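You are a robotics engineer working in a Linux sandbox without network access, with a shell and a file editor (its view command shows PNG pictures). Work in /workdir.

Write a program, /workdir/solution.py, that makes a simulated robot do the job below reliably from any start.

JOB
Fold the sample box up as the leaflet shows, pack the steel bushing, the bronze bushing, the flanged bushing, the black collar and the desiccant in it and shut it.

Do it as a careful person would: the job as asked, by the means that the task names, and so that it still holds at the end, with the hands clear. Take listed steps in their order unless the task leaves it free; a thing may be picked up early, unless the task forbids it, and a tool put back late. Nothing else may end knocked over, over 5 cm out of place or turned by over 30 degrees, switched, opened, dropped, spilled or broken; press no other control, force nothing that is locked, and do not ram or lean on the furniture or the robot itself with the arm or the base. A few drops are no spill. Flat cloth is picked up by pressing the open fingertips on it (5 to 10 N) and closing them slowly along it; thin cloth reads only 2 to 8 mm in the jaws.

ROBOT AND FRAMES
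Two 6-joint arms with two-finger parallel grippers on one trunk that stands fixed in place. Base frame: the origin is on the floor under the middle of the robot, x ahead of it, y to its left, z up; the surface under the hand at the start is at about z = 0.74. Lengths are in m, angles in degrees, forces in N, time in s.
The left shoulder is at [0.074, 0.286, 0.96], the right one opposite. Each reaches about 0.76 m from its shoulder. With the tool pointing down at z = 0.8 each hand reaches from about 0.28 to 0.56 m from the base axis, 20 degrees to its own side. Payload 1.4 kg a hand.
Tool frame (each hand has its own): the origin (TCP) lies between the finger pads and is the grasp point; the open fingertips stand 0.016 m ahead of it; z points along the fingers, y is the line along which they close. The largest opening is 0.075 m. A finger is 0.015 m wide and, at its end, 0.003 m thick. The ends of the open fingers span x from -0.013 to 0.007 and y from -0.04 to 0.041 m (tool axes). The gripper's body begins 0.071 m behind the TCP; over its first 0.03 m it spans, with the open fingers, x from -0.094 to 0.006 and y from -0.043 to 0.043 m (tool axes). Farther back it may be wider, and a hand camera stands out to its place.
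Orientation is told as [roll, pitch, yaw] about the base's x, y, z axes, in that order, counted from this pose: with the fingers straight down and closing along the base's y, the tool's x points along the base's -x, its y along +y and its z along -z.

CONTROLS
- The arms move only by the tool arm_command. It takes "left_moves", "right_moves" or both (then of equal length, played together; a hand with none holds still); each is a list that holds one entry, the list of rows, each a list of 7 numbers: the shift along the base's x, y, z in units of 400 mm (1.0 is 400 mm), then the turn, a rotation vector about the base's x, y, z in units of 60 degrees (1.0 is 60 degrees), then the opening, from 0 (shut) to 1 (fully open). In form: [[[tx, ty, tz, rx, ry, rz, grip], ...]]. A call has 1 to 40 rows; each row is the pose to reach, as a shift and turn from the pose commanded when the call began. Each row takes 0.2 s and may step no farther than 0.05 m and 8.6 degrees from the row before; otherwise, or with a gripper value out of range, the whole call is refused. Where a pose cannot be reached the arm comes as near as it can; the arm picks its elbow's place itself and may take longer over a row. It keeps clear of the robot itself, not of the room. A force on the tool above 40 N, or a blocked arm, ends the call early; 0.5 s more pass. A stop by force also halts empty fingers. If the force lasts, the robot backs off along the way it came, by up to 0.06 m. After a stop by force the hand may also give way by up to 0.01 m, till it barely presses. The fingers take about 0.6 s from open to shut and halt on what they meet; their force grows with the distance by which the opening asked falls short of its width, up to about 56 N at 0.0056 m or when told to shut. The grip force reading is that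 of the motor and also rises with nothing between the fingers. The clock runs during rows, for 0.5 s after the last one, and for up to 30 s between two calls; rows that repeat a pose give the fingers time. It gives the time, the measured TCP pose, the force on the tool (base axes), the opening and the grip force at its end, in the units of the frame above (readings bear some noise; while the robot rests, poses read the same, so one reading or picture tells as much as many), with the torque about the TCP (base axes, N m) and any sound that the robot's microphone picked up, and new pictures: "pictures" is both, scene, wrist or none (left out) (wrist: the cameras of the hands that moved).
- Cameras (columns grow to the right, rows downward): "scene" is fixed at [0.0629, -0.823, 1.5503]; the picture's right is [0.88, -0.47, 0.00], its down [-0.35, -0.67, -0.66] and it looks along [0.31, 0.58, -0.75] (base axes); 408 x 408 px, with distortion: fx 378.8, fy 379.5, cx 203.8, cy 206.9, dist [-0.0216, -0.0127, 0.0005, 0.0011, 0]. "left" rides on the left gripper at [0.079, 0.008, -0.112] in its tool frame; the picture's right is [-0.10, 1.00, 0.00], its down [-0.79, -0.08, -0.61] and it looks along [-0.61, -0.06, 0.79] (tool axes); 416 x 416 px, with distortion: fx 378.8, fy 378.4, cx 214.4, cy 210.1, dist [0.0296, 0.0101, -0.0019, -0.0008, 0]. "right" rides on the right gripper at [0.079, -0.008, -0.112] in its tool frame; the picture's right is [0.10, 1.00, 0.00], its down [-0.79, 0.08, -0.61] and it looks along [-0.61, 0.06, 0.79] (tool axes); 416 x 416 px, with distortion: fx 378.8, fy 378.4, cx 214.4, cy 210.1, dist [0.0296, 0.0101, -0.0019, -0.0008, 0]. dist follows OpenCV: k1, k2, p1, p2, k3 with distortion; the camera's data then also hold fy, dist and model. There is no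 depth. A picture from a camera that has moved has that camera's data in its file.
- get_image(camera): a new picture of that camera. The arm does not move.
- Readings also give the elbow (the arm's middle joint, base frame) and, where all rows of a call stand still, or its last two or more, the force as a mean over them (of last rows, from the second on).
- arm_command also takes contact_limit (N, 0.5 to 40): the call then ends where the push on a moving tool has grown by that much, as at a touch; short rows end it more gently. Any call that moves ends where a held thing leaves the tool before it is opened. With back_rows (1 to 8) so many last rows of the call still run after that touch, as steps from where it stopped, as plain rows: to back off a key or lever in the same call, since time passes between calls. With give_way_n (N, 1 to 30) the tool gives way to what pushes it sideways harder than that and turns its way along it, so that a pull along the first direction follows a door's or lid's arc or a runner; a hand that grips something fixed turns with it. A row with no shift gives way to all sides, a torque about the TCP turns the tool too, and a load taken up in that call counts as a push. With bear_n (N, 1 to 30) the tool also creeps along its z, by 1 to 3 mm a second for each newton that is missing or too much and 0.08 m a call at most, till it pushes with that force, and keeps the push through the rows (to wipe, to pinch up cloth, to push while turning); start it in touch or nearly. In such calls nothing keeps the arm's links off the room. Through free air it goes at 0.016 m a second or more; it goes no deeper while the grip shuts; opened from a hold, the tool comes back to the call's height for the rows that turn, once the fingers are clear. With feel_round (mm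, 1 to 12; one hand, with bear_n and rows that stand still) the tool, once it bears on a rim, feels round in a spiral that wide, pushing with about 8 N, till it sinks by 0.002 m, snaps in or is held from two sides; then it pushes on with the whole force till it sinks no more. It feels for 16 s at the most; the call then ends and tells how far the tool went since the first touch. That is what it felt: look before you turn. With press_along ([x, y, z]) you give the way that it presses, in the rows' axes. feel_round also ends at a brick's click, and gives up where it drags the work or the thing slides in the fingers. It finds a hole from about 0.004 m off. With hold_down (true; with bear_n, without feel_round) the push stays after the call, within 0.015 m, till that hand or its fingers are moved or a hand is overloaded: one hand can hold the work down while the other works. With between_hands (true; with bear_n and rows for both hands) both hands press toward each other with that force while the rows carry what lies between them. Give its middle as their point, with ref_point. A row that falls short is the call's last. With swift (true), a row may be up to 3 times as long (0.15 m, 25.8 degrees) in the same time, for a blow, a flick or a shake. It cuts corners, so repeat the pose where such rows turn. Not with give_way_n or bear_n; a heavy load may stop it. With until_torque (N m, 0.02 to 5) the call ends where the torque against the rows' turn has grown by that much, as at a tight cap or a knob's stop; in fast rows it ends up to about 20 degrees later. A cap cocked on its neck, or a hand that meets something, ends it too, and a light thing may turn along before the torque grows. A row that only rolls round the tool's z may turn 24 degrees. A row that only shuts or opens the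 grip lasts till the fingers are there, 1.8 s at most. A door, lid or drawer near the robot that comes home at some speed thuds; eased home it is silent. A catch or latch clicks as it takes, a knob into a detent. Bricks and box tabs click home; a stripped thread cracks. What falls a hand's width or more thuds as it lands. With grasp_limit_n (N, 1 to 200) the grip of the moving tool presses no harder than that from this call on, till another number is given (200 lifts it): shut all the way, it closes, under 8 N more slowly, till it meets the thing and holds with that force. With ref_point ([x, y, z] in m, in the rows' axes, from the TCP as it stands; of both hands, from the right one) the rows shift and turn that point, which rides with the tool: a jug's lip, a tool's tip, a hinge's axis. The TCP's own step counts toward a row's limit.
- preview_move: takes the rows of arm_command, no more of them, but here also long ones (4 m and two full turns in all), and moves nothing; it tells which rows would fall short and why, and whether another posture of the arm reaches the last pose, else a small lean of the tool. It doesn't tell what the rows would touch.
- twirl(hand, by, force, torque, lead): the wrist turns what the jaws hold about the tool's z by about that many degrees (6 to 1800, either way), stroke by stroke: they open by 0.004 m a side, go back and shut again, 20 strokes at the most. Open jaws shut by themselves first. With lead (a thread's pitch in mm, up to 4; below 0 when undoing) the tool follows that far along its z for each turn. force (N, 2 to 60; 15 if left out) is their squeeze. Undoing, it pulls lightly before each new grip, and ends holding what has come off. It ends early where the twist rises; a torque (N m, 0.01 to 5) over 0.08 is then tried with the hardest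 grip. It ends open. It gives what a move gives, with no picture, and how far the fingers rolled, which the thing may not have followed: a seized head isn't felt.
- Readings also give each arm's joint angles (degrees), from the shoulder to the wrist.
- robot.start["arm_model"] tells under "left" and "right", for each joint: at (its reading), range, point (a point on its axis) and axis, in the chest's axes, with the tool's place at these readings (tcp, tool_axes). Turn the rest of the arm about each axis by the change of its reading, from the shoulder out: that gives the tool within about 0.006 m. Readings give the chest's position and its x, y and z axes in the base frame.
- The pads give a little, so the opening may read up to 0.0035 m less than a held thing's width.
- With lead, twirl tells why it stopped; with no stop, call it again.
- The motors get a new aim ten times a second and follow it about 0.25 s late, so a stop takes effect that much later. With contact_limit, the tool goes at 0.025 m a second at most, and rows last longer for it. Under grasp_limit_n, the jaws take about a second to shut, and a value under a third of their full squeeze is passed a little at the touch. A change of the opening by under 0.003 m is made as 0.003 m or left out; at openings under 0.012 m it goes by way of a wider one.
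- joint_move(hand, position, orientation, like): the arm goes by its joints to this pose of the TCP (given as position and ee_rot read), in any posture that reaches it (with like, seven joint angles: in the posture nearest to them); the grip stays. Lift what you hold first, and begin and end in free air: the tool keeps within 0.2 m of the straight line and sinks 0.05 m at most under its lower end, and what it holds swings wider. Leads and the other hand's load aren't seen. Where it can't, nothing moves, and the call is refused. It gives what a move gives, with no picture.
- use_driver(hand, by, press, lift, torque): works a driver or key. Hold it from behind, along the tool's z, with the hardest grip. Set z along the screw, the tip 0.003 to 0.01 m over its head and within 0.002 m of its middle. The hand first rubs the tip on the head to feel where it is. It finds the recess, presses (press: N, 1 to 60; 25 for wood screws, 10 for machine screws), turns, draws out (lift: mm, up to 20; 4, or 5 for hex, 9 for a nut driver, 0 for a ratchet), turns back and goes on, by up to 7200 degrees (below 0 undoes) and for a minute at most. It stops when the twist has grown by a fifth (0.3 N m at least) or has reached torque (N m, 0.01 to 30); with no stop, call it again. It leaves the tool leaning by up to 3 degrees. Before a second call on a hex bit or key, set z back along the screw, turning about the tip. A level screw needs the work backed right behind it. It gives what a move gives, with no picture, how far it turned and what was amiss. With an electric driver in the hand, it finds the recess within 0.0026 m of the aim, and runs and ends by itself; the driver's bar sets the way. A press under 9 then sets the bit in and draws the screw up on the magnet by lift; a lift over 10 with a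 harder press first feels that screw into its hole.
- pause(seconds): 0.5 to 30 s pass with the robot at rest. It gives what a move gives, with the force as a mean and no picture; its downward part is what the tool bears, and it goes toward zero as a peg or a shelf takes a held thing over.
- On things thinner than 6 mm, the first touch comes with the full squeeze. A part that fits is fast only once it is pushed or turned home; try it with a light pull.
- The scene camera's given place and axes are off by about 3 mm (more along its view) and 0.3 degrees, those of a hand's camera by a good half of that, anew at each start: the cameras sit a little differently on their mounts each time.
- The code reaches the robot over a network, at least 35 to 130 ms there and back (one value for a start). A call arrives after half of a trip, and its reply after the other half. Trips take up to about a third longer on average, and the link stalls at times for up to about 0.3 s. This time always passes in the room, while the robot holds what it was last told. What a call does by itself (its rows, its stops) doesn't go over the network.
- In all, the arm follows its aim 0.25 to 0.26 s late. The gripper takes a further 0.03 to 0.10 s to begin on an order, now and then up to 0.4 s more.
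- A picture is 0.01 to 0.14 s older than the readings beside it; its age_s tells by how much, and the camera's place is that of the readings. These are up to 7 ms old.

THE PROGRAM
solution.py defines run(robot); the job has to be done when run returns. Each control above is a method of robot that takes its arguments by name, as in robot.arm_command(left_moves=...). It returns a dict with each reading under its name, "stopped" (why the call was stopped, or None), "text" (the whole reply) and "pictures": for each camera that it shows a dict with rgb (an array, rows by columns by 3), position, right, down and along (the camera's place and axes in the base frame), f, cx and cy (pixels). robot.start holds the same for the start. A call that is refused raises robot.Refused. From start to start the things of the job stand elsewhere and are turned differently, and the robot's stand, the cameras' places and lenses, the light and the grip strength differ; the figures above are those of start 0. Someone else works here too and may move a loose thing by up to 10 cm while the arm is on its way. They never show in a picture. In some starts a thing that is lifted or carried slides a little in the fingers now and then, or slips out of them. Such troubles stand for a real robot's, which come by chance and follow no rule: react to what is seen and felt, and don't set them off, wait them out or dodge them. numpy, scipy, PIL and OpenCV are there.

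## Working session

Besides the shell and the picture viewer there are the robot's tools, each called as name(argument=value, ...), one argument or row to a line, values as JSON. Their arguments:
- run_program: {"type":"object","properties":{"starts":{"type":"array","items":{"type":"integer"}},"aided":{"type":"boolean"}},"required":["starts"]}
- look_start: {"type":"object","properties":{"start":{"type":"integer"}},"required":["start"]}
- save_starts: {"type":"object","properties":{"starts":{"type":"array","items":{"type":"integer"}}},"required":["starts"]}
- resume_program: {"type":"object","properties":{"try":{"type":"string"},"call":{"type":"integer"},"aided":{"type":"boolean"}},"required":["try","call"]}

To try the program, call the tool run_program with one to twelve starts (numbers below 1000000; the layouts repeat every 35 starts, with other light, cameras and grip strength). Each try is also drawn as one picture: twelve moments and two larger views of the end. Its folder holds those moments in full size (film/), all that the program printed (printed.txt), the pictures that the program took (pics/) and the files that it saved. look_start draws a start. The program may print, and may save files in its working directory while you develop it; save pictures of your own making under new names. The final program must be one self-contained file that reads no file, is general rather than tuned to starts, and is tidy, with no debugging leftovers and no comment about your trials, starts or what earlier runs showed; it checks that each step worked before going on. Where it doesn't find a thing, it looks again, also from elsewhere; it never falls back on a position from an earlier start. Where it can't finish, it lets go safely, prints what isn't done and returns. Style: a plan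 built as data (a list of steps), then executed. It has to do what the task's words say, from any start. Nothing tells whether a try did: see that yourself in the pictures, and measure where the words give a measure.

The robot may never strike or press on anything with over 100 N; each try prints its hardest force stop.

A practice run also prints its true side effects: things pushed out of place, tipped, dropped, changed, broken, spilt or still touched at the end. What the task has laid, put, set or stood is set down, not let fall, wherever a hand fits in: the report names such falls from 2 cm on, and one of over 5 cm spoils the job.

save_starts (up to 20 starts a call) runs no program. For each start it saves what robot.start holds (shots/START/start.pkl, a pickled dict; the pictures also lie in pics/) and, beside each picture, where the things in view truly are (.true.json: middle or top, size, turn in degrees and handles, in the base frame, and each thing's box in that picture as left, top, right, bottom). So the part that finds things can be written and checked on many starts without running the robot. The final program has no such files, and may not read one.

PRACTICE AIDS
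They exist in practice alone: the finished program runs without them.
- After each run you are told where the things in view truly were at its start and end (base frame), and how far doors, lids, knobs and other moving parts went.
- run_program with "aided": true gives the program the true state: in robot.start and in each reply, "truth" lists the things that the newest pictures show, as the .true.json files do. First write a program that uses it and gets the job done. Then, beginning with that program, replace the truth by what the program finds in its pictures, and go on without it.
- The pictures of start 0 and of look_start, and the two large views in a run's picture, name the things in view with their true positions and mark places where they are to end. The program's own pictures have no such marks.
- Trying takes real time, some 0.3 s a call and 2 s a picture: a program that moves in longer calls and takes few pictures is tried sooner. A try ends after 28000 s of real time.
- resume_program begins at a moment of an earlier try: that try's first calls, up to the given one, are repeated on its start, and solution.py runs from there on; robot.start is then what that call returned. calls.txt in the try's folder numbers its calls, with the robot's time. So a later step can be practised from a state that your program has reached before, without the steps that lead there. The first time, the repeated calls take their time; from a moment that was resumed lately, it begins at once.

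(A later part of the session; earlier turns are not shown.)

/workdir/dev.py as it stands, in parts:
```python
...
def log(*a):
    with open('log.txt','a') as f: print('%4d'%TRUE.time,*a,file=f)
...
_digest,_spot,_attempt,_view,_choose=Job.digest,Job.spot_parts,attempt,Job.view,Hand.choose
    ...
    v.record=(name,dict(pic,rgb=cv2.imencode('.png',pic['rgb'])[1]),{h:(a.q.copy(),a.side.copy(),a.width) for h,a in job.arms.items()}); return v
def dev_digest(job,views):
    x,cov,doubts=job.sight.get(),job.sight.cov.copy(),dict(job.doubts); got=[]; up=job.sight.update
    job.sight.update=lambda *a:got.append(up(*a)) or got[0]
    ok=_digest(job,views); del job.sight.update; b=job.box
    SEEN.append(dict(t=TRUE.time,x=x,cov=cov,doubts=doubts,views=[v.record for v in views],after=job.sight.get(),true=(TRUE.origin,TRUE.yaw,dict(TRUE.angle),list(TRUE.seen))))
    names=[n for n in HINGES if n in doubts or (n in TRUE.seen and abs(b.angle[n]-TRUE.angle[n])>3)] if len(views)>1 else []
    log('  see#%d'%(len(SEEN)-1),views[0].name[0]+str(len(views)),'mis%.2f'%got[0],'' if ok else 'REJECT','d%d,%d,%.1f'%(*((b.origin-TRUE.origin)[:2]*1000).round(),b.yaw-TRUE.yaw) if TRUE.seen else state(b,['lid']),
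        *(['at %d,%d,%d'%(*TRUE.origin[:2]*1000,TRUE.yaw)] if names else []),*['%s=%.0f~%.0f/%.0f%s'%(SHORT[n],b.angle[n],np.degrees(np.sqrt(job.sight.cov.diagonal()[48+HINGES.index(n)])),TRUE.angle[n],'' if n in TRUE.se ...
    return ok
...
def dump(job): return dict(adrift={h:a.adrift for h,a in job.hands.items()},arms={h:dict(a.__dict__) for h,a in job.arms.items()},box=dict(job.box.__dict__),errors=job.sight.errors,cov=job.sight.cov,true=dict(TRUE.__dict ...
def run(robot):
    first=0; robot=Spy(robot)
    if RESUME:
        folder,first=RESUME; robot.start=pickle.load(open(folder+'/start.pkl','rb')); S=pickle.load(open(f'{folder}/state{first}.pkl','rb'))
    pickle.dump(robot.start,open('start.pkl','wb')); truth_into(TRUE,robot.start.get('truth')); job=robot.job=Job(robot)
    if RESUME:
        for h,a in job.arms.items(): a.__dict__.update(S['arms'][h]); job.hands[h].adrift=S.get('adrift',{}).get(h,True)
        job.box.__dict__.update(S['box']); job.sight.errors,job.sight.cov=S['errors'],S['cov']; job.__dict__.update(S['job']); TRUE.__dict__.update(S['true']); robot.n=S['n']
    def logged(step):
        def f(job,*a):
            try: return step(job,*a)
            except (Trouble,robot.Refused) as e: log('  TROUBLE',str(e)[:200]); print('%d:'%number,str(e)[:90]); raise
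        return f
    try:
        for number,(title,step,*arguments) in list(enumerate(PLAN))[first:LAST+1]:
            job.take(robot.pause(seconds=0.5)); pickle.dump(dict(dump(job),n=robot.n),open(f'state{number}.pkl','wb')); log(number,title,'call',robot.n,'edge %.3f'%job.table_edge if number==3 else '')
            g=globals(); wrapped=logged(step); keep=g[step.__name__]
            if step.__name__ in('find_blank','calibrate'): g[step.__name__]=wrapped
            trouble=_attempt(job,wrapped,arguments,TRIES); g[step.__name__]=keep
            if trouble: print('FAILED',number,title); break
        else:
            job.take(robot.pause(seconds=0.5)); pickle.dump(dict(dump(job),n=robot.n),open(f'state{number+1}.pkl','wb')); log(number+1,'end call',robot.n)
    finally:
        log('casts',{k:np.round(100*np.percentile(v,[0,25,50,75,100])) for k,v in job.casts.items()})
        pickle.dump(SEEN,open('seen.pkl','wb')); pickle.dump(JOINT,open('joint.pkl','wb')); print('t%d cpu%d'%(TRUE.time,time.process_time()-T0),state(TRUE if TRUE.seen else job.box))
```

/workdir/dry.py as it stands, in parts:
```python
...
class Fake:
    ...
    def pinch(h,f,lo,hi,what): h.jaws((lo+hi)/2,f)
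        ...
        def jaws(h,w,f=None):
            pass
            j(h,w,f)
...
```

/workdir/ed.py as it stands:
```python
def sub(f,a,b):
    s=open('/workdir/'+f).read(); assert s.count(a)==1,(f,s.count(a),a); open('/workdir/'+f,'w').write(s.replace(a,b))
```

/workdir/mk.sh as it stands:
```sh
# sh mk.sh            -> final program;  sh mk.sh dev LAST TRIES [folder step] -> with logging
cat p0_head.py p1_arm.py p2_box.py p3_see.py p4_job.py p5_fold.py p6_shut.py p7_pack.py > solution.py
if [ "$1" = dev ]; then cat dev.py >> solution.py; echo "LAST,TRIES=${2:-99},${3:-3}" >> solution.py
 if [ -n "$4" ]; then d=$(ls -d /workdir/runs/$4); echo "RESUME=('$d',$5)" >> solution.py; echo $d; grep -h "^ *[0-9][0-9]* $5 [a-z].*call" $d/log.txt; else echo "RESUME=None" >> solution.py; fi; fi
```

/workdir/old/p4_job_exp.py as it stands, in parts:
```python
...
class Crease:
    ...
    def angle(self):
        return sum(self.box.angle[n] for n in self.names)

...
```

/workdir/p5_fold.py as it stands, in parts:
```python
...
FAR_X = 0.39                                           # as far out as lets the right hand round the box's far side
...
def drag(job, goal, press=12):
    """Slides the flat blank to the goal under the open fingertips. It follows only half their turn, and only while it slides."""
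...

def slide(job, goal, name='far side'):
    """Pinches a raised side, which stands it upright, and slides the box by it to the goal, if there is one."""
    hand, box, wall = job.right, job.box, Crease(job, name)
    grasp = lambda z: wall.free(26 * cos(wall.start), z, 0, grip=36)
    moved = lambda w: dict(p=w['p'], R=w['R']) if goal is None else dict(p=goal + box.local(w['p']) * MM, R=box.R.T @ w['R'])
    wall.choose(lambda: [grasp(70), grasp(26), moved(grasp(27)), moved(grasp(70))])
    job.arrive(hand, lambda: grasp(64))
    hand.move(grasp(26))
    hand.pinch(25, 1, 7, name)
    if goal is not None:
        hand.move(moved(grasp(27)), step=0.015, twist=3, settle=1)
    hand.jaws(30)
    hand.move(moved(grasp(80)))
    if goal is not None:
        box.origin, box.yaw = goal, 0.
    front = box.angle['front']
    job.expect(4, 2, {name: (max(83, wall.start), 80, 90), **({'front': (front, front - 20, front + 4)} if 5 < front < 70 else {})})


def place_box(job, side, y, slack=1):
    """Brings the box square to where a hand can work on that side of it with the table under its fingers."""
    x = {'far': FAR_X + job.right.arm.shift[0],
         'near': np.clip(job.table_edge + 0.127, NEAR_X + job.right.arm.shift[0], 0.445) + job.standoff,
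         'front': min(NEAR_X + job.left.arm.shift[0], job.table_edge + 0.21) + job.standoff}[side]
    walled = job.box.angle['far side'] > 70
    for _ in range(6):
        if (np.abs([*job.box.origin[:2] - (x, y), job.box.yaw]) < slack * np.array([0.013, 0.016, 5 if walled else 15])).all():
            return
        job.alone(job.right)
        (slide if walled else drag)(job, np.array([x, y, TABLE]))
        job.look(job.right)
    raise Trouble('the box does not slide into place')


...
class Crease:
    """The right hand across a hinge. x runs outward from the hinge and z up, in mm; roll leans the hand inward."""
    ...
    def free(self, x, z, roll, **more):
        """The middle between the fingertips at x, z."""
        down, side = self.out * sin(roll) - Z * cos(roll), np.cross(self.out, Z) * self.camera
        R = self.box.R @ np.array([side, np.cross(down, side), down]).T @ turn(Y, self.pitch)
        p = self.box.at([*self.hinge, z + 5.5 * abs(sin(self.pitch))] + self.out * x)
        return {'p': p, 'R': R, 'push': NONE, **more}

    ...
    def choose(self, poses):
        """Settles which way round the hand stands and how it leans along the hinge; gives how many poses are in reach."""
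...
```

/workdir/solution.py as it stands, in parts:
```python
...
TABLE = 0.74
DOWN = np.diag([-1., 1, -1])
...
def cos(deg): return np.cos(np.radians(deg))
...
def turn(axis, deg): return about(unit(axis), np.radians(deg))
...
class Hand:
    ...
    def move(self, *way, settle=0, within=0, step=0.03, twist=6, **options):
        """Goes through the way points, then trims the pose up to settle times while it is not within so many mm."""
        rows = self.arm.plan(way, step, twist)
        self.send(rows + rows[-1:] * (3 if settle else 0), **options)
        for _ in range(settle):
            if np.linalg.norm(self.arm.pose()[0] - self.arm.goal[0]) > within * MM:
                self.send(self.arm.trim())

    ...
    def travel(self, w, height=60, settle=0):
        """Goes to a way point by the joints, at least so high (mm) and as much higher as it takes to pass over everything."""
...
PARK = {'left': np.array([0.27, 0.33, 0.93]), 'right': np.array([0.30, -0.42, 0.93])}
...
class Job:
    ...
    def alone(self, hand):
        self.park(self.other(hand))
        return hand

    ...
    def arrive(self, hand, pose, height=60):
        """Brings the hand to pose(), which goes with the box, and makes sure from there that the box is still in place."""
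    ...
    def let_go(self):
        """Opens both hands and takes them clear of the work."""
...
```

```bash
cd /workdir && python - <<'EOF'
from ed import sub
sub('p5_fold.py',"def slide(job, goal, name='far side'):","def slide(job, goal, name):")
sub('p5_fold.py',"""        (slide if walled else drag)(job, np.array([x, y, TABLE]))
""","""        if walled:
            far_out = job.box.origin[0] > FAR_X + 0.085 and job.box.angle['near side'] > 70
            slide(job, np.array([x, y, TABLE]), 'near side' if far_out else 'far side')
        else:
            drag(job, np.array([x, y, TABLE]))
""")
sub('dev.py',"def dev_digest(job,views):\n","def dev_digest(job,views):\n    if not views: log('  no views'); return _digest(job,views)\n")
sub('dev.py',"def run(robot):\n","""SHOVE=False
def shove(job,rng):
    while True:
        d=np.array([rng.uniform(-.02,.09),rng.uniform(-.09,.07),0]); spin=rng.uniform(-12,12)
        if .05<np.linalg.norm(d)<.095: break
    hand,box=job.alone(job.right),job.box; wall=Crease(job,'near side' if d[0]>.04 else 'far side'); Q=turn(Z,spin)
    g=lambda z: wall.free(26*cos(wall.start),z,0,grip=36); moved=lambda w: dict(p=box.origin+d+Q@(w['p']-box.origin),R=Q@w['R'])
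    wall.choose(lambda:[g(70),g(26),moved(g(27)),moved(g(70))]); job.arrive(hand,lambda:g(64)); hand.move(g(26)); hand.pinch(25,1,7,'x')
    hand.move(moved(g(27)),step=.015,twist=3,settle=1); hand.jaws(30); hand.move(dict(moved(g(170)),rough=True)); hand.travel(dict(p=PARK['right'],R=DOWN),170)
    log('  SHOVED',(d*1000).round(),round(spin))
def run(robot):
    rng=np.random.default_rng(int(robot.start['pictures']['scene']['rgb'].sum())); shoves=[rng.integers(20,27)]+([rng.integers(15,20)] if rng.random()<.5 else []) if SHOVE else []
""")
sub('dev.py',"            g=globals(); wrapped","""            if number in shoves:
                try: shove(job,rng); print('shove@%d'%number,end=' ')
                except Trouble as e: log('  shove failed',e); job.let_go()
            g=globals(); wrapped""")
EOF
grep -n "slide(" p*.py; timeout 500 python dry.py 27 5 13 2>&1 | tail -20; sh mk.sh dev; echo "SHOVE=True" >> solution.py; python -m py_compile solution.py
```

```text
p5_fold.py:62:def slide(job, goal, name):
p5_fold.py:93:            slide(job, np.array([x, y, TABLE]), 'near side' if far_out else 'far side')
p6_shut.py:88:        slide(job, None, f'{side} side')
   reach (0, 1) 17 18
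   carry flanged bushing left 38 [ 0.36 -0.06] True
   !! the lid does not stay shut <module>:59/close_lid:253 [-23.   7. 104.  67.  91. -24.]
27 shut the lid TROUBLE the lid does not stay shut
27 done t1713 n617 p77 cpu20
   reach (0, 1) 16 18
   reach (8, -1) 17 18
   carry bronze bushing left 38 [ 0.36 -0.06] True
   !! the lid does not stay shut <module>:59/close_lid:253 [-23.   7. 104.  67.  91. -24.]
5 shut the lid TROUBLE the lid does not stay shut
5 done t1755 n642 p78 cpu21
   reach (8, 1) 16 18
   reach (16, -1) 17 18
   !! the lid does not stay shut <module>:59/close_lid:253 [-23.   7. 104.  67.  91. -24.]
13 shut the lid TROUBLE the lid does not stay shut
13 done t1702 n610 p78 cpu20
```

run_program(
  starts=[167,30,31,32,33,34,0,1,2,3,11,16],
  aided=true,
)

```text
start 167: the program ran to its end; ended at 2724 s after 1021 calls; force stops 1, the hardest at 40 N; side effects: none; picture: runs/134_start167/film.png
truly, at the start (base frame, m): sample box middle [0.508, -0.23, 0.741], turned 166.0 degrees; steel bushing middle [0.501, -0.007, 0.75], turned -169.0 degrees; sample box inside top [0.508, -0.232, 0.743], turned 166.0 degrees; bronze bushing middle [0.479, 0.189, 0.75], turned 101.0 degrees; flanged bushing middle [0.671, 0.197, 0.75], turned 169.0 degrees; black collar middle [0.428, 0.063, 0.748], turned 113.0 degrees; desiccant middle [0.577, 0.138, 0.75], turned 71.0 degrees; sample box right front ear middle [0.418, -0.097, 0.741], turned to -0.0 degrees (shut 90.0, open 0.0); sample box right side middle [0.392, -0.201, 0.741], turned to 0.0 degrees (shut 90.0, open 0.0); sample box right back ear middle [0.367, -0.303, 0.741], turned to 0.0 degrees (shut 90.0, open 0.0); sample box inner wall middle [0.547, -0.076, 0.741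], turned to 0.0 degrees (shut 90.0, open 0.0); sample box front wall middle [0.534, -0.128, 0.741], turned to -0.0 degrees (shut 90.0, open 0.0); sample box wall top middle [0.54, -0.102, 0.741], turned to -0.0 degrees (shut 90.0, open 0.0); sample box right lid wing middle [0.351, -0.406, 0.741], turned to 0.0 degrees (shut 90.0, open 0.0); sample box back wall middle [0.483, -0.332, 0.741], turned to -0.0 degrees (shut 90.0, open 0.0)
truly, at the end (base frame, m): sample box middle [0.472, -0.205, 0.741], turned -170.0 degrees; steel bushing middle [0.463, -0.179, 0.753], turned -178.0 degrees; sample box inside top [0.473, -0.206, 0.743], turned -170.0 degrees; bronze bushing middle [0.518, -0.171, 0.753], turned 37.0 degrees; flanged bushing middle [0.499, -0.23, 0.753], turned 85.0 degrees; desiccant middle [0.577, 0.138, 0.75], turned 71.0 degrees; sample box right lid wing middle [0.41, -0.388, 0.834], turned to 86.5 degrees (shut 90.0, open 0.0); sample box lid flap middle [0.512, -0.431, 0.883], turned to 78.0 degrees (shut 90.0, open 0.0); sample box lid middle [0.503, -0.381, 0.818], turned to 0.2 degrees (shut 90.0, open 0.0); sample box right back ear middle [0.417, -0.295, 0.765], turned to 86.9 degrees (shut 90.0, open 0.0); sample box right side middle [0.378, -0.221, 0.765], turned to 90.9 degrees (shut 90.0, open 0.0); sample box back wall middle [0.49, -0.303, 0.756], turned to 38.1 degrees (shut 90.0, open 0.0); sample box left lid wing middle [0.593, -0.356, 0.834], turned to 86.5 degrees (shut 90.0, open 0.0); sample box left back ear middle [0.555, -0.271, 0.765], turned to 85.5 degrees (shut 90.0, open 0.0); sample box wall top middle [0.459, -0.127, 0.788], turned to 94.8 degrees (shut 90.0, open 0.0); sample box inner wall middle [0.459, -0.131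, 0.765], turned to 84.3 degrees (shut 90.0, open 0.0)
truly, parts that move: sample box right front ear turns from 90 (shut) to 0 (open) degrees: -0 at the start, -19.9 to 140.2 on the way, 89.6 at the end; sample box right side turns from 90 (shut) to 0 (open) degrees: 0 at the start, 0 to 143.1 on the way, 90.9 at the end; sample box right back ear turns from 90 (shut) to 0 (open) degrees: 0 at the start, -19.9 to 139.2 on the way, 86.9 at the end; sample box inner wall turns from 90 (shut) to 0 (open) degrees: 0 at the start, -0.8 to 109.8 on the way, 84.3 at the end; sample box front wall turns from 90 (shut) to 0 (open) degrees: -0 at the start, -1 to 90.4 on the way, 89.4 at the end; sample box wall top turns from 90 (shut) to 0 (open) degrees: -0 at the start, -0.1 to 97.6 on the way, 94.8 at the end; sample box right lid wing turns from 90 (shut) to 0 (open) degrees: 0 at the start, 0 to 145.5 on the way, 86.5 at the end; sample box back wall turns from 90 (shut) to 0 (open) degrees: -0 at the start, -1.1 to 84.8 on the way, 38.1 at the end
shove@16 shove@23 23: the right arm does not reach [ 0.6 -0.2  0.8]
23: the right arm does not reach [ 0.6 -0.2  0.8]
23: the right arm does not reach [ 0.6 -0.2  0.8]
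FAILED 23 pack the black collar
t2723 cpu79 |472 -205 9.8 0| fr=89 top=95 in=84 bk=38 fl=78 ns=91 nfe=90 nbe=87 nw=86 fs=90 ffe=90 fbe=86 fw=86

start 30: the program ran to its end; ended at 3153 s after 1193 calls; force stops 0; side effects: none; picture: runs/134_start30/film.png
truly, at the start (base frame, m): sample box middle [0.477, -0.087, 0.741], turned -159.0 degrees; steel bushing middle [0.38, 0.265, 0.75], turned 158.0 degrees; sample box inside top [0.477, -0.088, 0.743], turned -159.0 degrees; bronze bushing middle [0.357, 0.099, 0.75], turned 123.0 degrees; flanged bushing middle [0.654, 0.285, 0.75], turned 128.0 degrees; black collar middle [0.456, 0.152, 0.748], turned -142.0 degrees; desiccant middle [0.529, 0.292, 0.75], turned 172.0 degrees; sample box right front ear middle [0.326, -0.031, 0.741], turned to -0.0 degrees (shut 90.0, open 0.0); sample box right side middle [0.365, -0.131, 0.741], turned to 0.0 degrees (shut 90.0, open 0.0); sample box front wall middle [0.438, 0.011, 0.741], turned to -0.0 degrees (shut 90.0, open 0.0); sample box wall top middle [0.429, 0.036, 0.741], turned to -0.0 degrees (shut 90.0, open 0.0); sample box inner wall middle [0.419, 0.061, 0.741], turned to 0.0 degrees (shut 90.0, open 0.0); sample box right back ear middle [0.403, -0.228, 0.741], turned to 0.0 degrees (shut 90.0, open 0.0); sample box back wall middle [0.515, -0.185, 0.741], turned to -0.0 degrees (shut 90.0, open 0.0); sample box left front ear middle [0.549, 0.057, 0.741], turned to -0.0 degrees (shut 90.0, open 0.0); sample box right lid wing middle [0.45, -0.321, 0.741], turned to 0.0 degrees (shut 90.0, open 0.0)
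truly, at the end (base frame, m): sample box middle [0.398, -0.227, 0.741], turned -179.0 degrees; steel bushing middle [0.396, -0.202, 0.753], turned 73.0 degrees; flanged bushing middle [0.422, -0.256, 0.753], turned 24.0 degrees; desiccant middle [0.347, -0.2, 0.753], turned 84.0 degrees; sample box right back ear middle [0.328, -0.306, 0.765], turned to 89.8 degrees (shut 90.0, open 0.0); sample box back wall middle [0.398, -0.308, 0.765], turned to 90.3 degrees (shut 90.0, open 0.0); sample box right lid wing middle [0.305, -0.23, 0.767], turned to 87.8 degrees (shut 90.0, open 0.0); sample box right side middle [0.301, -0.228, 0.765], turned to 89.6 degrees (shut 90.0, open 0.0); sample box lid middle [0.398, -0.232, 0.785], turned to 92.2 degrees (shut 90.0, open 0.0); sample box wall top middle [0.397, -0.148, 0.788], turned to 93.7 degrees (shut 90.0, open 0.0); sample box left side middle [0.494, -0.226, 0.765], turned to 89.6 degrees (shut 90.0, open 0.0); sample box inner wall middle [0.397, -0.152, 0.765], turned to 85.4 degrees (shut 90.0, open 0.0); sample box front wall middle [0.397, -0.145, 0.765], turned to 89.4 degrees (shut 90.0, open 0.0)
truly, parts that move: sample box right front ear turns from 90 (shut) to 0 (open) degrees: -0 at the start, -20.6 to 138.4 on the way, 89.6 at the end; sample box right side turns from 90 (shut) to 0 (open) degrees: 0 at the start, 0 to 143.4 on the way, 89.6 at the end; sample box front wall turns from 90 (shut) to 0 (open) degrees: -0 at the start, -0.9 to 90.6 on the way, 89.4 at the end; sample box wall top turns from 90 (shut) to 0 (open) degrees: -0 at the start, -0.1 to 127.7 on the way, 93.7 at the end; sample box inner wall turns from 90 (shut) to 0 (open) degrees: 0 at the start, -0.9 to 108.6 on the way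, 85.4 at the end; sample box right back ear turns from 90 (shut) to 0 (open) degrees: 0 at the start, -20.5 to 137.2 on the way, 89.8 at the end; sample box back wall turns from 90 (shut) to 0 (open) degrees: -0 at the start, -1.1 to 90.5 on the way, 90.3 at the end; sample box left front ear turns from 90 (shut) to 0 (open) degrees: -0 at the start, -26.1 to 139.5 on the way, 89.6 at the end
shove@15 shove@23 t3153 cpu96 |398 -227 0.5 0| fr=89 top=94 in=85 bk=90 lid=92 fl=88 ns=90 nfe=90 nbe=90 nw=88 fs=90 ffe=90 fbe=90 fw=88

start 31: the program ran to its end; ended at 2838 s after 1088 calls; force stops 0; side effects: none; picture: runs/134_start31/film.png
truly, at the start (base frame, m): sample box middle [0.414, -0.119, 0.741], turned 148.0 degrees; steel bushing middle [0.407, 0.137, 0.75], turned -97.0 degrees; sample box inside top [0.413, -0.12, 0.743], turned 148.0 degrees; bronze bushing middle [0.654, 0.118, 0.75], turned -25.0 degrees; flanged bushing middle [0.502, 0.284, 0.75], turned -65.0 degrees; black collar middle [0.49, 0.194, 0.748], turned 87.0 degrees; desiccant middle [0.381, 0.206, 0.75], turned -153.0 degrees; sample box right side middle [0.311, -0.056, 0.741], turned to 0.0 degrees (shut 90.0, open 0.0); sample box right back ear middle [0.257, -0.145, 0.741], turned to 0.0 degrees (shut 90.0, open 0.0); sample box right front ear middle [0.368, 0.036, 0.741], turned to -0.0 degrees (shut 90.0, open 0.0); sample box back wall middle [0.359, -0.208, 0.741], turned to -0.0 degrees (shut 90.0, open 0.0); sample box right lid wing middle [0.211, -0.238, 0.741], turned to 0.0 degrees (shut 90.0, open 0.0); sample box front wall middle [0.469, -0.029, 0.741], turned to -0.0 degrees (shut 90.0, open 0.0); sample box wall top middle [0.483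, -0.006, 0.741], turned to -0.0 degrees (shut 90.0, open 0.0); sample box inner wall middle [0.497, 0.016, 0.741], turned to -0.0 degrees (shut 90.0, open 0.0); sample box lid middle [0.306, -0.293, 0.741], turned to -0.0 degrees (shut 90.0, open 0.0)
truly, at the end (base frame, m): sample box middle [0.335, -0.112, 0.741], turned -116.0 degrees; steel bushing middle [0.315, -0.107, 0.753], turned -70.0 degrees; sample box inside top [0.337, -0.113, 0.743], turned -116.0 degrees; bronze bushing middle [0.338, -0.056, 0.753], turned -32.0 degrees; flanged bushing middle [0.376, -0.105, 0.753], turned -76.0 degrees; black collar middle [0.349, -0.151, 0.751], turned 60.0 degrees; desiccant middle [0.292, -0.15, 0.753], turned -161.0 degrees; sample box right lid wing middle [0.435, -0.266, 0.827], turned to 83.9 degrees (shut 90.0, open 0.0); sample box right side middle [0.292, -0.198, 0.765], turned to 89.5 degrees (shut 90.0, open 0.0); sample box right back ear middle [0.377, -0.211, 0.765], turned to 82.7 degrees (shut 90.0, open 0.0); sample box lid middle [0.488, -0.188, 0.814], turned to 44.1 degrees (shut 90.0, open 0.0); sample box back wall middle [0.429, -0.158, 0.746], turned to 11.4 degrees (shut 90.0, open 0.0); sample box wall top middle [0.265, -0.077, 0.789], turned to 88.6 degrees (shut 90.0, open 0.0); sample box inner wall middle [0.268, -0.079, 0.766], turned to 90.5 degrees (shut 90.0, open 0.0); sample box front wall middle [0.262, -0.075, 0.765], turned to 89.4 degrees (shut 90.0, open 0.0); sample box left back ear middle [0.44, -0.085, 0.765], turned to 81.6 degrees (shut 90.0, open 0.0)
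truly, parts that move: sample box right side turns from 90 (shut) to 0 (open) degrees: 0 at the start, 0 to 143.6 on the way, 89.5 at the end; sample box right back ear turns from 90 (shut) to 0 (open) degrees: 0 at the start, -21.1 to 139.4 on the way, 82.7 at the end; sample box right front ear turns from 90 (shut) to 0 (open) degrees: -0 at the start, -21.1 to 140 on the way, 89.6 at the end; sample box back wall turns from 90 (shut) to 0 (open) degrees: -0 at the start, -0.2 to 90.8 on the way, 11.4 at the end; sample box right lid wing turns from 90 (shut) to 0 (open) degrees: 0 at the start, 0 to 142.6 on the way, 83.9 at the end; sample box front wall turns from 90 (shut) to 0 (open) degrees: -0 at the start, -0.8 to 90.6 on the way, 89.4 at the end; sample box wall top turns from 90 (shut) to 0 (open) degrees: -0 at the start, -0.1 to 90.5 on the way, 88.6 at the end; sample box inner wall turns from 90 (shut) to 0 (open) degrees: -0 at the start, -0.6 to 122 on the way, 90.5 at the end
shove@26 26: the box does not look as it should
26: the box does not look as it should
FAILED 26 shut the lid
t2838 cpu89 |335 -112 63.6 0| fr=89 top=89 in=90 bk=11 lid=44 fl=78 ns=90 nfe=90 nbe=83 nw=84 fs=89 ffe=90 fbe=82 fw=78

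start 32: the program ran to its end; ended at 2719 s after 1072 calls; force stops 1, the hardest at 40 N; side effects: none; picture: runs/134_start32/film.png
truly, at the start (base frame, m): sample box middle [0.382, -0.256, 0.741], turned -172.0 degrees; steel bushing middle [0.268, 0.098, 0.75], turned -40.0 degrees; sample box inside top [0.382, -0.257, 0.743], turned -172.0 degrees; bronze bushing middle [0.516, 0.017, 0.75], turned -110.0 degrees; flanged bushing middle [0.572, 0.117, 0.75], turned 25.0 degrees; black collar middle [0.588, -0.007, 0.748], turned 123.0 degrees; desiccant middle [0.315, 0.185, 0.75], turned 156.0 degrees; sample box front wall middle [0.367, -0.151, 0.741], turned to -0.0 degrees (shut 90.0, open 0.0); sample box wall top middle [0.364, -0.125, 0.741], turned to -0.0 degrees (shut 90.0, open 0.0); sample box inner wall middle [0.36, -0.099, 0.741], turned to 0.0 degrees (shut 90.0, open 0.0); sample box right front ear middle [0.248, -0.166, 0.741], turned to -0.0 degrees (shut 90.0, open 0.0); sample box right side middle [0.263, -0.272, 0.741], turned to 0.0 degrees (shut 90.0, open 0.0); sample box left front ear middle [0.486, -0.133, 0.741], turned to -0.0 degrees (shut 90.0, open 0.0); sample box left side middle [0.501, -0.24, 0.741], turned to 0.0 degrees (shut 90.0, open 0.0); sample box back wall middle [0.396, -0.36, 0.741], turned to -0.0 degrees (shut 90.0, open 0.0); sample box right back ear middle [0.277, -0.376, 0.741], turned to 0.0 degrees (shut 90.0, open 0.0)
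truly, at the end (base frame, m): sample box middle [0.372, -0.229, 0.741], turned -180.0 degrees; bronze bushing middle [0.424, -0.203, 0.753], turned -168.0 degrees; desiccant middle [0.325, -0.201, 0.753], turned 92.0 degrees; sample box right back ear middle [0.302, -0.307, 0.765], turned to 89.5 degrees (shut 90.0, open 0.0); sample box back wall middle [0.372, -0.31, 0.765], turned to 89.5 degrees (shut 90.0, open 0.0); sample box lid middle [0.372, -0.234, 0.785], turned to 92.9 degrees (shut 90.0, open 0.0); sample box right lid wing middle [0.28, -0.232, 0.767], turned to 87.8 degrees (shut 90.0, open 0.0); sample box right side middle [0.276, -0.229, 0.765], turned to 89.8 degrees (shut 90.0, open 0.0); sample box left side middle [0.469, -0.228, 0.765], turned to 89.8 degrees (shut 90.0, open 0.0); sample box wall top middle [0.372, -0.15, 0.788], turned to 94.8 degrees (shut 90.0, open 0.0); sample box inner wall middle [0.372, -0.154, 0.765], turned to 84.3 degrees (shut 90.0, open 0.0); sample box front wall middle [0.372, -0.147, 0.765], turned to 89.4 degrees (shut 90.0, open 0.0)
truly, parts that move: sample box front wall turns from 90 (shut) to 0 (open) degrees: -0 at the start, -0.7 to 90.2 on the way, 89.4 at the end; sample box wall top turns from 90 (shut) to 0 (open) degrees: -0 at the start, -0.1 to 105.3 on the way, 94.8 at the end; sample box inner wall turns from 90 (shut) to 0 (open) degrees: 0 at the start, -0.9 to 107.8 on the way, 84.3 at the end; sample box right front ear turns from 90 (shut) to 0 (open) degrees: -0 at the start, -23.8 to 138.9 on the way, 89.6 at the end; sample box right side turns from 90 (shut) to 0 (open) degrees: 0 at the start, 0 to 144.6 on the way, 89.8 at the end; sample box left front ear turns from 90 (shut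) to 0 (open) degrees: -0 at the start, -18.5 to 134.2 on the way, 89.6 at the end; sample box left side turns from 90 (shut) to 0 (open) degrees: 0 at the start, 0 to 144.3 on the way, 89.8 at the end; sample box back wall turns from 90 (shut) to 0 (open) degrees: -0 at the start, -1 to 90.5 on the way, 89.5 at the end
shove@22 t2719 cpu88 |372 -229 0.2 0| fr=89 top=95 in=84 bk=90 lid=93 fl=87 ns=90 nfe=90 nbe=90 nw=88 fs=90 ffe=90 fbe=90 fw=88

start 33: the program ran to its end; ended at 2887 s after 1094 calls; force stops 2, the hardest at 40 N; side effects: none; picture: runs/134_start33/film.png
truly, at the start (base frame, m): sample box middle [0.369, -0.282, 0.741], turned 175.0 degrees; steel bushing middle [0.371, 0.169, 0.75], turned 85.0 degrees; sample box inside top [0.369, -0.284, 0.743], turned 175.0 degrees; bronze bushing middle [0.411, -0.073, 0.75], turned -29.0 degrees; flanged bushing middle [0.502, 0.06, 0.75], turned -174.0 degrees; black collar middle [0.305, -0.048, 0.748], turned 125.0 degrees; desiccant middle [0.392, 0.085, 0.75], turned -80.0 degrees; sample box front wall middle [0.378, -0.177, 0.741], turned to -0.0 degrees (shut 90.0, open 0.0); sample box wall top middle [0.381, -0.151, 0.741], turned to -0.0 degrees (shut 90.0, open 0.0); sample box inner wall middle [0.383, -0.124, 0.741], turned to 0.0 degrees (shut 90.0, open 0.0); sample box right front ear middle [0.259, -0.164, 0.741], turned to -0.0 degrees (shut 90.0, open 0.0); sample box right side middle [0.249, -0.271, 0.741], turned to 0.0 degrees (shut 90.0, open 0.0); sample box left front ear middle [0.498, -0.186, 0.741], turned to -0.0 degrees (shut 90.0, open 0.0); sample box left side middle [0.488, -0.293, 0.741], turned to 0.0 degrees (shut 90.0, open 0.0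); sample box back wall middle [0.359, -0.387, 0.741], turned to -0.0 degrees (shut 90.0, open 0.0); sample box right back ear middle [0.24, -0.376, 0.741], turned to 0.0 degrees (shut 90.0, open 0.0)
truly, at the end (base frame, m): sample box middle [0.396, -0.228, 0.741], turned 180.0 degrees; steel bushing middle [0.392, -0.203, 0.753], turned 42.0 degrees; bronze bushing middle [0.45, -0.206, 0.753], turned 18.0 degrees; flanged bushing middle [0.421, -0.255, 0.753], turned 162.0 degrees; black collar middle [0.367, -0.259, 0.751], turned 75.0 degrees; sample box right back ear middle [0.325, -0.307, 0.765], turned to 89.5 degrees (shut 90.0, open 0.0); sample box back wall middle [0.395, -0.311, 0.765], turned to 88.8 degrees (shut 90.0, open 0.0); sample box right lid wing middle [0.303, -0.232, 0.767], turned to 87.7 degrees (shut 90.0, open 0.0); sample box lid middle [0.396, -0.234, 0.785], turned to 93.7 degrees (shut 90.0, open 0.0); sample box right side middle [0.299, -0.228, 0.765], turned to 89.5 degrees (shut 90.0, open 0.0); sample box left side middle [0.492, -0.228, 0.765], turned to 89.5 degrees (shut 90.0, open 0.0); sample box wall top middle [0.396, -0.15, 0.789], turned to 88.4 degrees (shut 90.0, open 0.0); sample box inner wall middle [0.396, -0.154, 0.766], turned to 90.7 degrees (shut 90.0, open 0.0); sample box front wall middle [0.396, -0.147, 0.765], turned to 89.4 degrees (shut 90.0, open 0.0)
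truly, parts that move: sample box front wall turns from 90 (shut) to 0 (open) degrees: -0 at the start, -1.6 to 90.7 on the way, 89.4 at the end; sample box wall top turns from 90 (shut) to 0 (open) degrees: -0 at the start, -0.1 to 90 on the way, 88.4 at the end; sample box inner wall turns from 90 (shut) to 0 (open) degrees: 0 at the start, -1.1 to 123.2 on the way, 90.7 at the end; sample box right front ear turns from 90 (shut) to 0 (open) degrees: -0 at the start, -21 to 139.1 on the way, 89.6 at the end; sample box right side turns from 90 (shut) to 0 (open) degrees: 0 at the start, 0 to 143.5 on the way, 89.5 at the end; sample box left front ear turns from 90 (shut) to 0 (open) degrees: -0 at the start, -25.6 to 138.6 on the way, 89.6 at the end; sample box left side turns from 90 (shut) to 0 (open) degrees: 0 at the start, 0 to 146.8 on the way, 89.5 at the end; sample box back wall turns from 90 (shut) to 0 (open) degrees: -0 at the start, -0.7 to 90.4 on the way, 88.8 at the end
shove@21 t2886 cpu89 |396 -228 -0.1 0| fr=89 top=88 in=91 bk=89 lid=94 fl=86 ns=90 nfe=90 nbe=90 nw=88 fs=90 ffe=90 fbe=90 fw=88

start 34: the program ran to its end; ended at 2669 s after 1051 calls; force stops 0; side effects: none; picture: runs/134_start34/film.png
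truly, at the start (base frame, m): sample box middle [0.407, -0.271, 0.741], turned -170.0 degrees; steel bushing middle [0.327, -0.066, 0.75], turned -66.0 degrees; sample box inside top [0.407, -0.273, 0.743], turned -170.0 degrees; bronze bushing middle [0.478, 0.116, 0.75], turned 13.0 degrees; flanged bushing middle [0.53, 0.003, 0.75], turned 57.0 degrees; black collar middle [0.578, -0.077, 0.748], turned 94.0 degrees; desiccant middle [0.665, 0.015, 0.75], turned 141.0 degrees; sample box front wall middle [0.39, -0.167, 0.741], turned to -0.0 degrees (shut 90.0, open 0.0); sample box wall top middle [0.385, -0.141, 0.741], turned to -0.0 degrees (shut 90.0, open 0.0); sample box right front ear middle [0.271, -0.185, 0.741], turned to -0.0 degrees (shut 90.0, open 0.0); sample box inner wall middle [0.381, -0.115, 0.741], turned to 0.0 degrees (shut 90.0, open 0.0); sample box right side middle [0.289, -0.291, 0.741], turned to 0.0 degrees (shut 90.0, open 0.0); sample box left front ear middle [0.508, -0.145, 0.741], turned to -0.0 degrees (shut 90.0, open 0.0); sample box left side middle [0.526, -0.251, 0.741], turned to 0.0 degrees (shut 90.0, open 0.0); sample box back wall middle [0.425, -0.375, 0.741], turned to -0.0 degrees (shut 90.0, open 0.0); sample box right back ear middle [0.306, -0.394, 0.741], turned to 0.0 degrees (shut 90.0, open 0.0)
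truly, at the end (base frame, m): sample box middle [0.404, -0.229, 0.741], turned -179.0 degrees; sample box inside top [0.404, -0.231, 0.743], turned -179.0 degrees; desiccant middle [0.351, -0.202, 0.753], turned 78.0 degrees; sample box right back ear middle [0.336, -0.309, 0.765], turned to 89.4 degrees (shut 90.0, open 0.0); sample box back wall middle [0.406, -0.312, 0.765], turned to 87.2 degrees (shut 90.0, open 0.0); sample box right lid wing middle [0.311, -0.235, 0.771], turned to 88.0 degrees (shut 90.0, open 0.0); sample box right side middle [0.308, -0.232, 0.765], turned to 90.7 degrees (shut 90.0, open 0.0); sample box lid middle [0.404, -0.236, 0.789], turned to 92.1 degrees (shut 90.0, open 0.0); sample box left back ear middle [0.476, -0.306, 0.765], turned to 89.4 degrees (shut 90.0, open 0.0); sample box right front ear middle [0.335, -0.152, 0.765], turned to 89.6 degrees (shut 90.0, open 0.0); sample box left lid wing middle [0.497, -0.231, 0.771], turned to 87.8 degrees (shut 90.0, open 0.0); sample box wall top middle [0.402, -0.151, 0.789], turned to 87.4 degrees (shut 90.0, open 0.0); sample box lid flap middle [0.402, -0.159, 0.771], turned to 87.4 degrees (shut 90.0, open 0.0); sample box left side middle [0.5, -0.227, 0.765], turned to 90.2 degrees (shut 90.0, open 0.0); sample box inner wall middle [0.402, -0.155, 0.766], turned to 91.7 degrees (shut 90.0, open 0.0); sample box front wall middle [0.402, -0.147, 0.765], turned to 89.4 degrees (shut 90.0, open 0.0)
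truly, parts that move: sample box front wall turns from 90 (shut) to 0 (open) degrees: -0 at the start, -0.9 to 90.6 on the way, 89.4 at the end; sample box wall top turns from 90 (shut) to 0 (open) degrees: -0 at the start, -0 to 89.6 on the way, 87.4 at the end; sample box right front ear turns from 90 (shut) to 0 (open) degrees: -0 at the start, -15 to 140.3 on the way, 89.6 at the end; sample box inner wall turns from 90 (shut) to 0 (open) degrees: 0 at the start, -0.9 to 122.8 on the way, 91.7 at the end; sample box right side turns from 90 (shut) to 0 (open) degrees: 0 at the start, 0 to 141.7 on the way, 90.7 at the end; sample box left front ear turns from 90 (shut) to 0 (open) degrees: -0 at the start, -24.4 to 138.7 on the way, 89.6 at the end; sample box left side turns from 90 (shut) to 0 (open) degrees: 0 at the start, 0 to 146.4 on the way, 90.2 at the end; sample box back wall turns from 90 (shut) to 0 (open) degrees: -0 at the start, -0.6 to 90.5 on the way, 87.2 at the end
shove@19 shove@26 t2668 cpu81 |404 -229 1.5 0| fr=89 top=87 in=92 bk=87 lid=92 fl=87 ns=91 nfe=90 nbe=89 nw=88 fs=90 ffe=90 fbe=89 fw=88

start 0: the program ran to its end; ended at 2597 s after 942 calls; force stops 0; side effects: none; picture: runs/134_start0/film.png
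truly, at the start (base frame, m): sample box middle [0.381, -0.292, 0.741], turned 169.0 degrees; steel bushing middle [0.461, 0.037, 0.75], turned -98.0 degrees; sample box inside top [0.381, -0.293, 0.743], turned 169.0 degrees; bronze bushing middle [0.49, -0.059, 0.75], turned 61.0 degrees; flanged bushing middle [0.338, 0.009, 0.75], turned -151.0 degrees; black collar middle [0.26, 0.018, 0.748], turned 171.0 degrees; desiccant middle [0.666, -0.082, 0.75], turned -46.0 degrees; sample box back wall middle [0.361, -0.395, 0.741], turned to -0.0 degrees (shut 90.0, open 0.0); sample box front wall middle [0.402, -0.189, 0.741], turned to -0.0 degrees (shut 90.0, open 0.0); sample box right side middle [0.264, -0.268, 0.741], turned to 0.0 degrees (shut 90.0, open 0.0); sample box left side middle [0.499, -0.315, 0.741], turned to 0.0 degrees (shut 90.0, open 0.0); sample box wall top middle [0.407, -0.162, 0.741], turned to -0.0 degrees (shut 90.0, open 0.0); sample box right back ear middle [0.243, -0.371, 0.741], turned to 0.0 degrees (shut 90.0, open 0.0); sample box left back ear middle [0.478, -0.418, 0.741], turned to 0.0 degrees (shut 90.0, open 0.0); sample box right front ear middle [0.285, -0.163, 0.741], turned to -0.0 degrees (shut 90.0, open 0.0); sample box inner wall middle [0.412, -0.136, 0.741], turned to 0.0 degrees (shut 90.0, open 0.0)
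truly, at the end (base frame, m): sample box middle [0.394, -0.179, 0.741], turned 174.0 degrees; steel bushing middle [0.388, -0.154, 0.753], turned -130.0 degrees; bronze bushing middle [0.44, -0.159, 0.753], turned 20.0 degrees; flanged bushing middle [0.411, -0.211, 0.753], turned 168.0 degrees; black collar middle [0.367, -0.271, 0.751], turned 93.0 degrees; desiccant middle [0.366, -0.046, 0.75], turned -14.0 degrees; sample box right lid wing middle [0.28, -0.374, 0.771], turned to 84.1 degrees (shut 90.0, open 0.0); sample box lid flap middle [0.366, -0.459, 0.783], turned to 77.9 degrees (shut 90.0, open 0.0); sample box lid middle [0.374, -0.383, 0.753], turned to 8.4 degrees (shut 90.0, open 0.0); sample box right back ear middle [0.316, -0.254, 0.765], turned to 81.6 degrees (shut 90.0, open 0.0); sample box left lid wing middle [0.467, -0.392, 0.771], turned to 86.5 degrees (shut 90.0, open 0.0); sample box back wall middle [0.384, -0.284, 0.742], turned to 0.0 degrees (shut 90.0, open 0.0); sample box left back ear middle [0.456, -0.268, 0.765], turned to 81.1 degrees (shut 90.0, open 0.0); sample box right side middle [0.298, -0.17, 0.765], turned to 89.8 degrees (shut 90.0, open 0.0); sample box left side middle [0.49, -0.189, 0.765], turned to 89.8 degrees (shut 90.0, open 0.0); sample box wall top middle [0.402, -0.101, 0.788], turned to 94.7 degrees (shut 90.0, open 0.0)
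truly, parts that move: sample box back wall turns from 90 (shut) to 0 (open) degrees: -0 at the start, -0.4 to 34.5 on the way, 0 at the end; sample box front wall turns from 90 (shut) to 0 (open) degrees: -0 at the start, -0.3 to 90.8 on the way, 89.4 at the end; sample box right side turns from 90 (shut) to 0 (open) degrees: 0 at the start, 0 to 143.2 on the way, 89.8 at the end; sample box left side turns from 90 (shut) to 0 (open) degrees: 0 at the start, 0 to 141.7 on the way, 89.8 at the end; sample box wall top turns from 90 (shut) to 0 (open) degrees: -0 at the start, -0.1 to 107.8 on the way, 94.7 at the end; sample box right back ear turns from 90 (shut) to 0 (open) degrees: 0 at the start, -20 to 137.7 on the way, 81.6 at the end; sample box left back ear turns from 90 (shut) to 0 (open) degrees: 0 at the start, -12 to 136.9 on the way, 81.1 at the end; sample box right front ear turns from 90 (shut) to 0 (open) degrees: -0 at the start, -20 to 139.9 on the way, 89.6 at the end
shove@23 24: the box does not look as it should
FAILED 24 pack the desiccant
t2597 cpu79 |394 -179 -5.6 0| fr=89 top=95 in=84 lid=8 fl=78 ns=90 nfe=90 nbe=82 nw=84 fs=90 ffe=90 fbe=81 fw=86

start 1: the program ran to its end; ended at 2841 s after 1107 calls; force stops 2, the hardest at 40 N; side effects: none; picture: runs/134_start1/film.png
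truly, at the start (base frame, m): sample box middle [0.434, -0.156, 0.741], turned 153.0 degrees; steel bushing middle [0.429, 0.216, 0.75], turned -69.0 degrees; sample box inside top [0.433, -0.157, 0.743], turned 153.0 degrees; bronze bushing middle [0.329, 0.265, 0.75], turned -7.0 degrees; flanged bushing middle [0.389, 0.115, 0.75], turned -10.0 degrees; black collar middle [0.444, 0.329, 0.748], turned -153.0 degrees; desiccant middle [0.3, 0.065, 0.75], turned 136.0 degrees; sample box right side middle [0.327, -0.102, 0.741], turned to 0.0 degrees (shut 90.0, open 0.0); sample box right front ear middle [0.375, -0.006, 0.741], turned to -0.0 degrees (shut 90.0, open 0.0); sample box right back ear middle [0.28, -0.195, 0.741], turned to 0.0 degrees (shut 90.0, open 0.0); sample box front wall middle [0.482, -0.062, 0.741], turned to -0.0 degrees (shut 90.0, open 0.0); sample box wall top middle [0.494, -0.038, 0.741], turned to -0.0 degrees (shut 90.0, open 0.0); sample box inner wall middle [0.506, -0.014, 0.741], turned to 0.0 degrees (shut 90.0, open 0.0); sample box back wall middle [0.387, -0.25, 0.741], turned to -0.0 degrees (shut 90.0, open 0.0); sample box right lid wing middle [0.242, -0.292, 0.741], turned to 0.0 degrees (shut 90.0, open 0.0); sample box lid middle [0.342, -0.339, 0.741], turned to 0.0 degrees (shut 90.0, open 0.0)
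truly, at the end (base frame, m): sample box right back ear middle [0.312, -0.306, 0.765], turned to 89.4 degrees (shut 90.0, open 0.0); sample box back wall middle [0.383, -0.31, 0.765], turned to 87.3 degrees (shut 90.0, open 0.0); sample box lid middle [0.382, -0.234, 0.788], turned to 93.3 degrees (shut 90.0, open 0.0); sample box right lid wing middle [0.289, -0.232, 0.77], turned to 87.8 degrees (shut 90.0, open 0.0); sample box right side middle [0.285, -0.228, 0.765], turned to 90.0 degrees (shut 90.0, open 0.0); sample box left side middle [0.478, -0.226, 0.765], turned to 89.9 degrees (shut 90.0, open 0.0); sample box wall top middle [0.381, -0.148, 0.789], turned to 90.1 degrees (shut 90.0, open 0.0); sample box inner wall middle [0.381, -0.152, 0.765], turned to 89.0 degrees (shut 90.0, open 0.0)
truly, parts that move: sample box right side turns from 90 (shut) to 0 (open) degrees: 0 at the start, 0 to 144.8 on the way, 90 at the end; sample box right front ear turns from 90 (shut) to 0 (open) degrees: -0 at the start, -24.4 to 139.6 on the way, 89.6 at the end; sample box right back ear turns from 90 (shut) to 0 (open) degrees: 0 at the start, -24.4 to 138.4 on the way, 89.4 at the end; sample box front wall turns from 90 (shut) to 0 (open) degrees: -0 at the start, -0.8 to 90.7 on the way, 89.4 at the end; sample box wall top turns from 90 (shut) to 0 (open) degrees: -0 at the start, -0.1 to 91.7 on the way, 90.1 at the end; sample box inner wall turns from 90 (shut) to 0 (open) degrees: 0 at the start, -0.1 to 121.8 on the way, 89 at the end; sample box back wall turns from 90 (shut) to 0 (open) degrees: -0 at the start, -1 to 90.5 on the way, 87.3 at the end; sample box right lid wing turns from 90 (shut) to 0 (open) degrees: 0 at the start, 0 to 151 on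 the way, 87.8 at the end
shove@16 shove@22 t2840 cpu87 |382 -227 0.5 0| fr=89 top=90 in=89 bk=87 lid=93 fl=86 ns=90 nfe=90 nbe=89 nw=88 fs=90 ffe=90 fbe=89 fw=88

start 2: the program ran to its end; ended at 2838 s after 1089 calls; force stops 1, the hardest at 40 N; side effects: none; picture: runs/134_start2/film.png
truly, at the start (base frame, m): sample box middle [0.512, -0.194, 0.741], turned -166.0 degrees; steel bushing middle [0.413, 0.177, 0.75], turned -48.0 degrees; sample box inside top [0.512, -0.196, 0.743], turned -166.0 degrees; bronze bushing middle [0.375, 0.106, 0.75], turned -72.0 degrees; flanged bushing middle [0.493, 0.368, 0.75], turned -14.0 degrees; black collar middle [0.538, 0.107, 0.748], turned 38.0 degrees; desiccant middle [0.461, 0.088, 0.75], turned 81.0 degrees; sample box right front ear middle [0.37, -0.118, 0.741], turned to -0.0 degrees (shut 90.0, open 0.0); sample box right side middle [0.395, -0.223, 0.741], turned to 0.0 degrees (shut 90.0, open 0.0); sample box wall top middle [0.48, -0.066, 0.741], turned to -0.0 degrees (shut 90.0, open 0.0); sample box front wall middle [0.487, -0.092, 0.741], turned to -0.0 degrees (shut 90.0, open 0.0); sample box inner wall middle [0.474, -0.04, 0.741], turned to 0.0 degrees (shut 90.0, open 0.0); sample box right back ear middle [0.42, -0.324, 0.741], turned to 0.0 degrees (shut 90.0, open 0.0); sample box back wall middle [0.537, -0.296, 0.741], turned to -0.0 degrees (shut 90.0, open 0.0); sample box left front ear middle [0.603, -0.061, 0.741], turned to -0.0 degrees (shut 90.0, open 0.0); sample box left side middle [0.628, -0.166, 0.741], turned to 0.0 degrees (shut 90.0, open 0.0)
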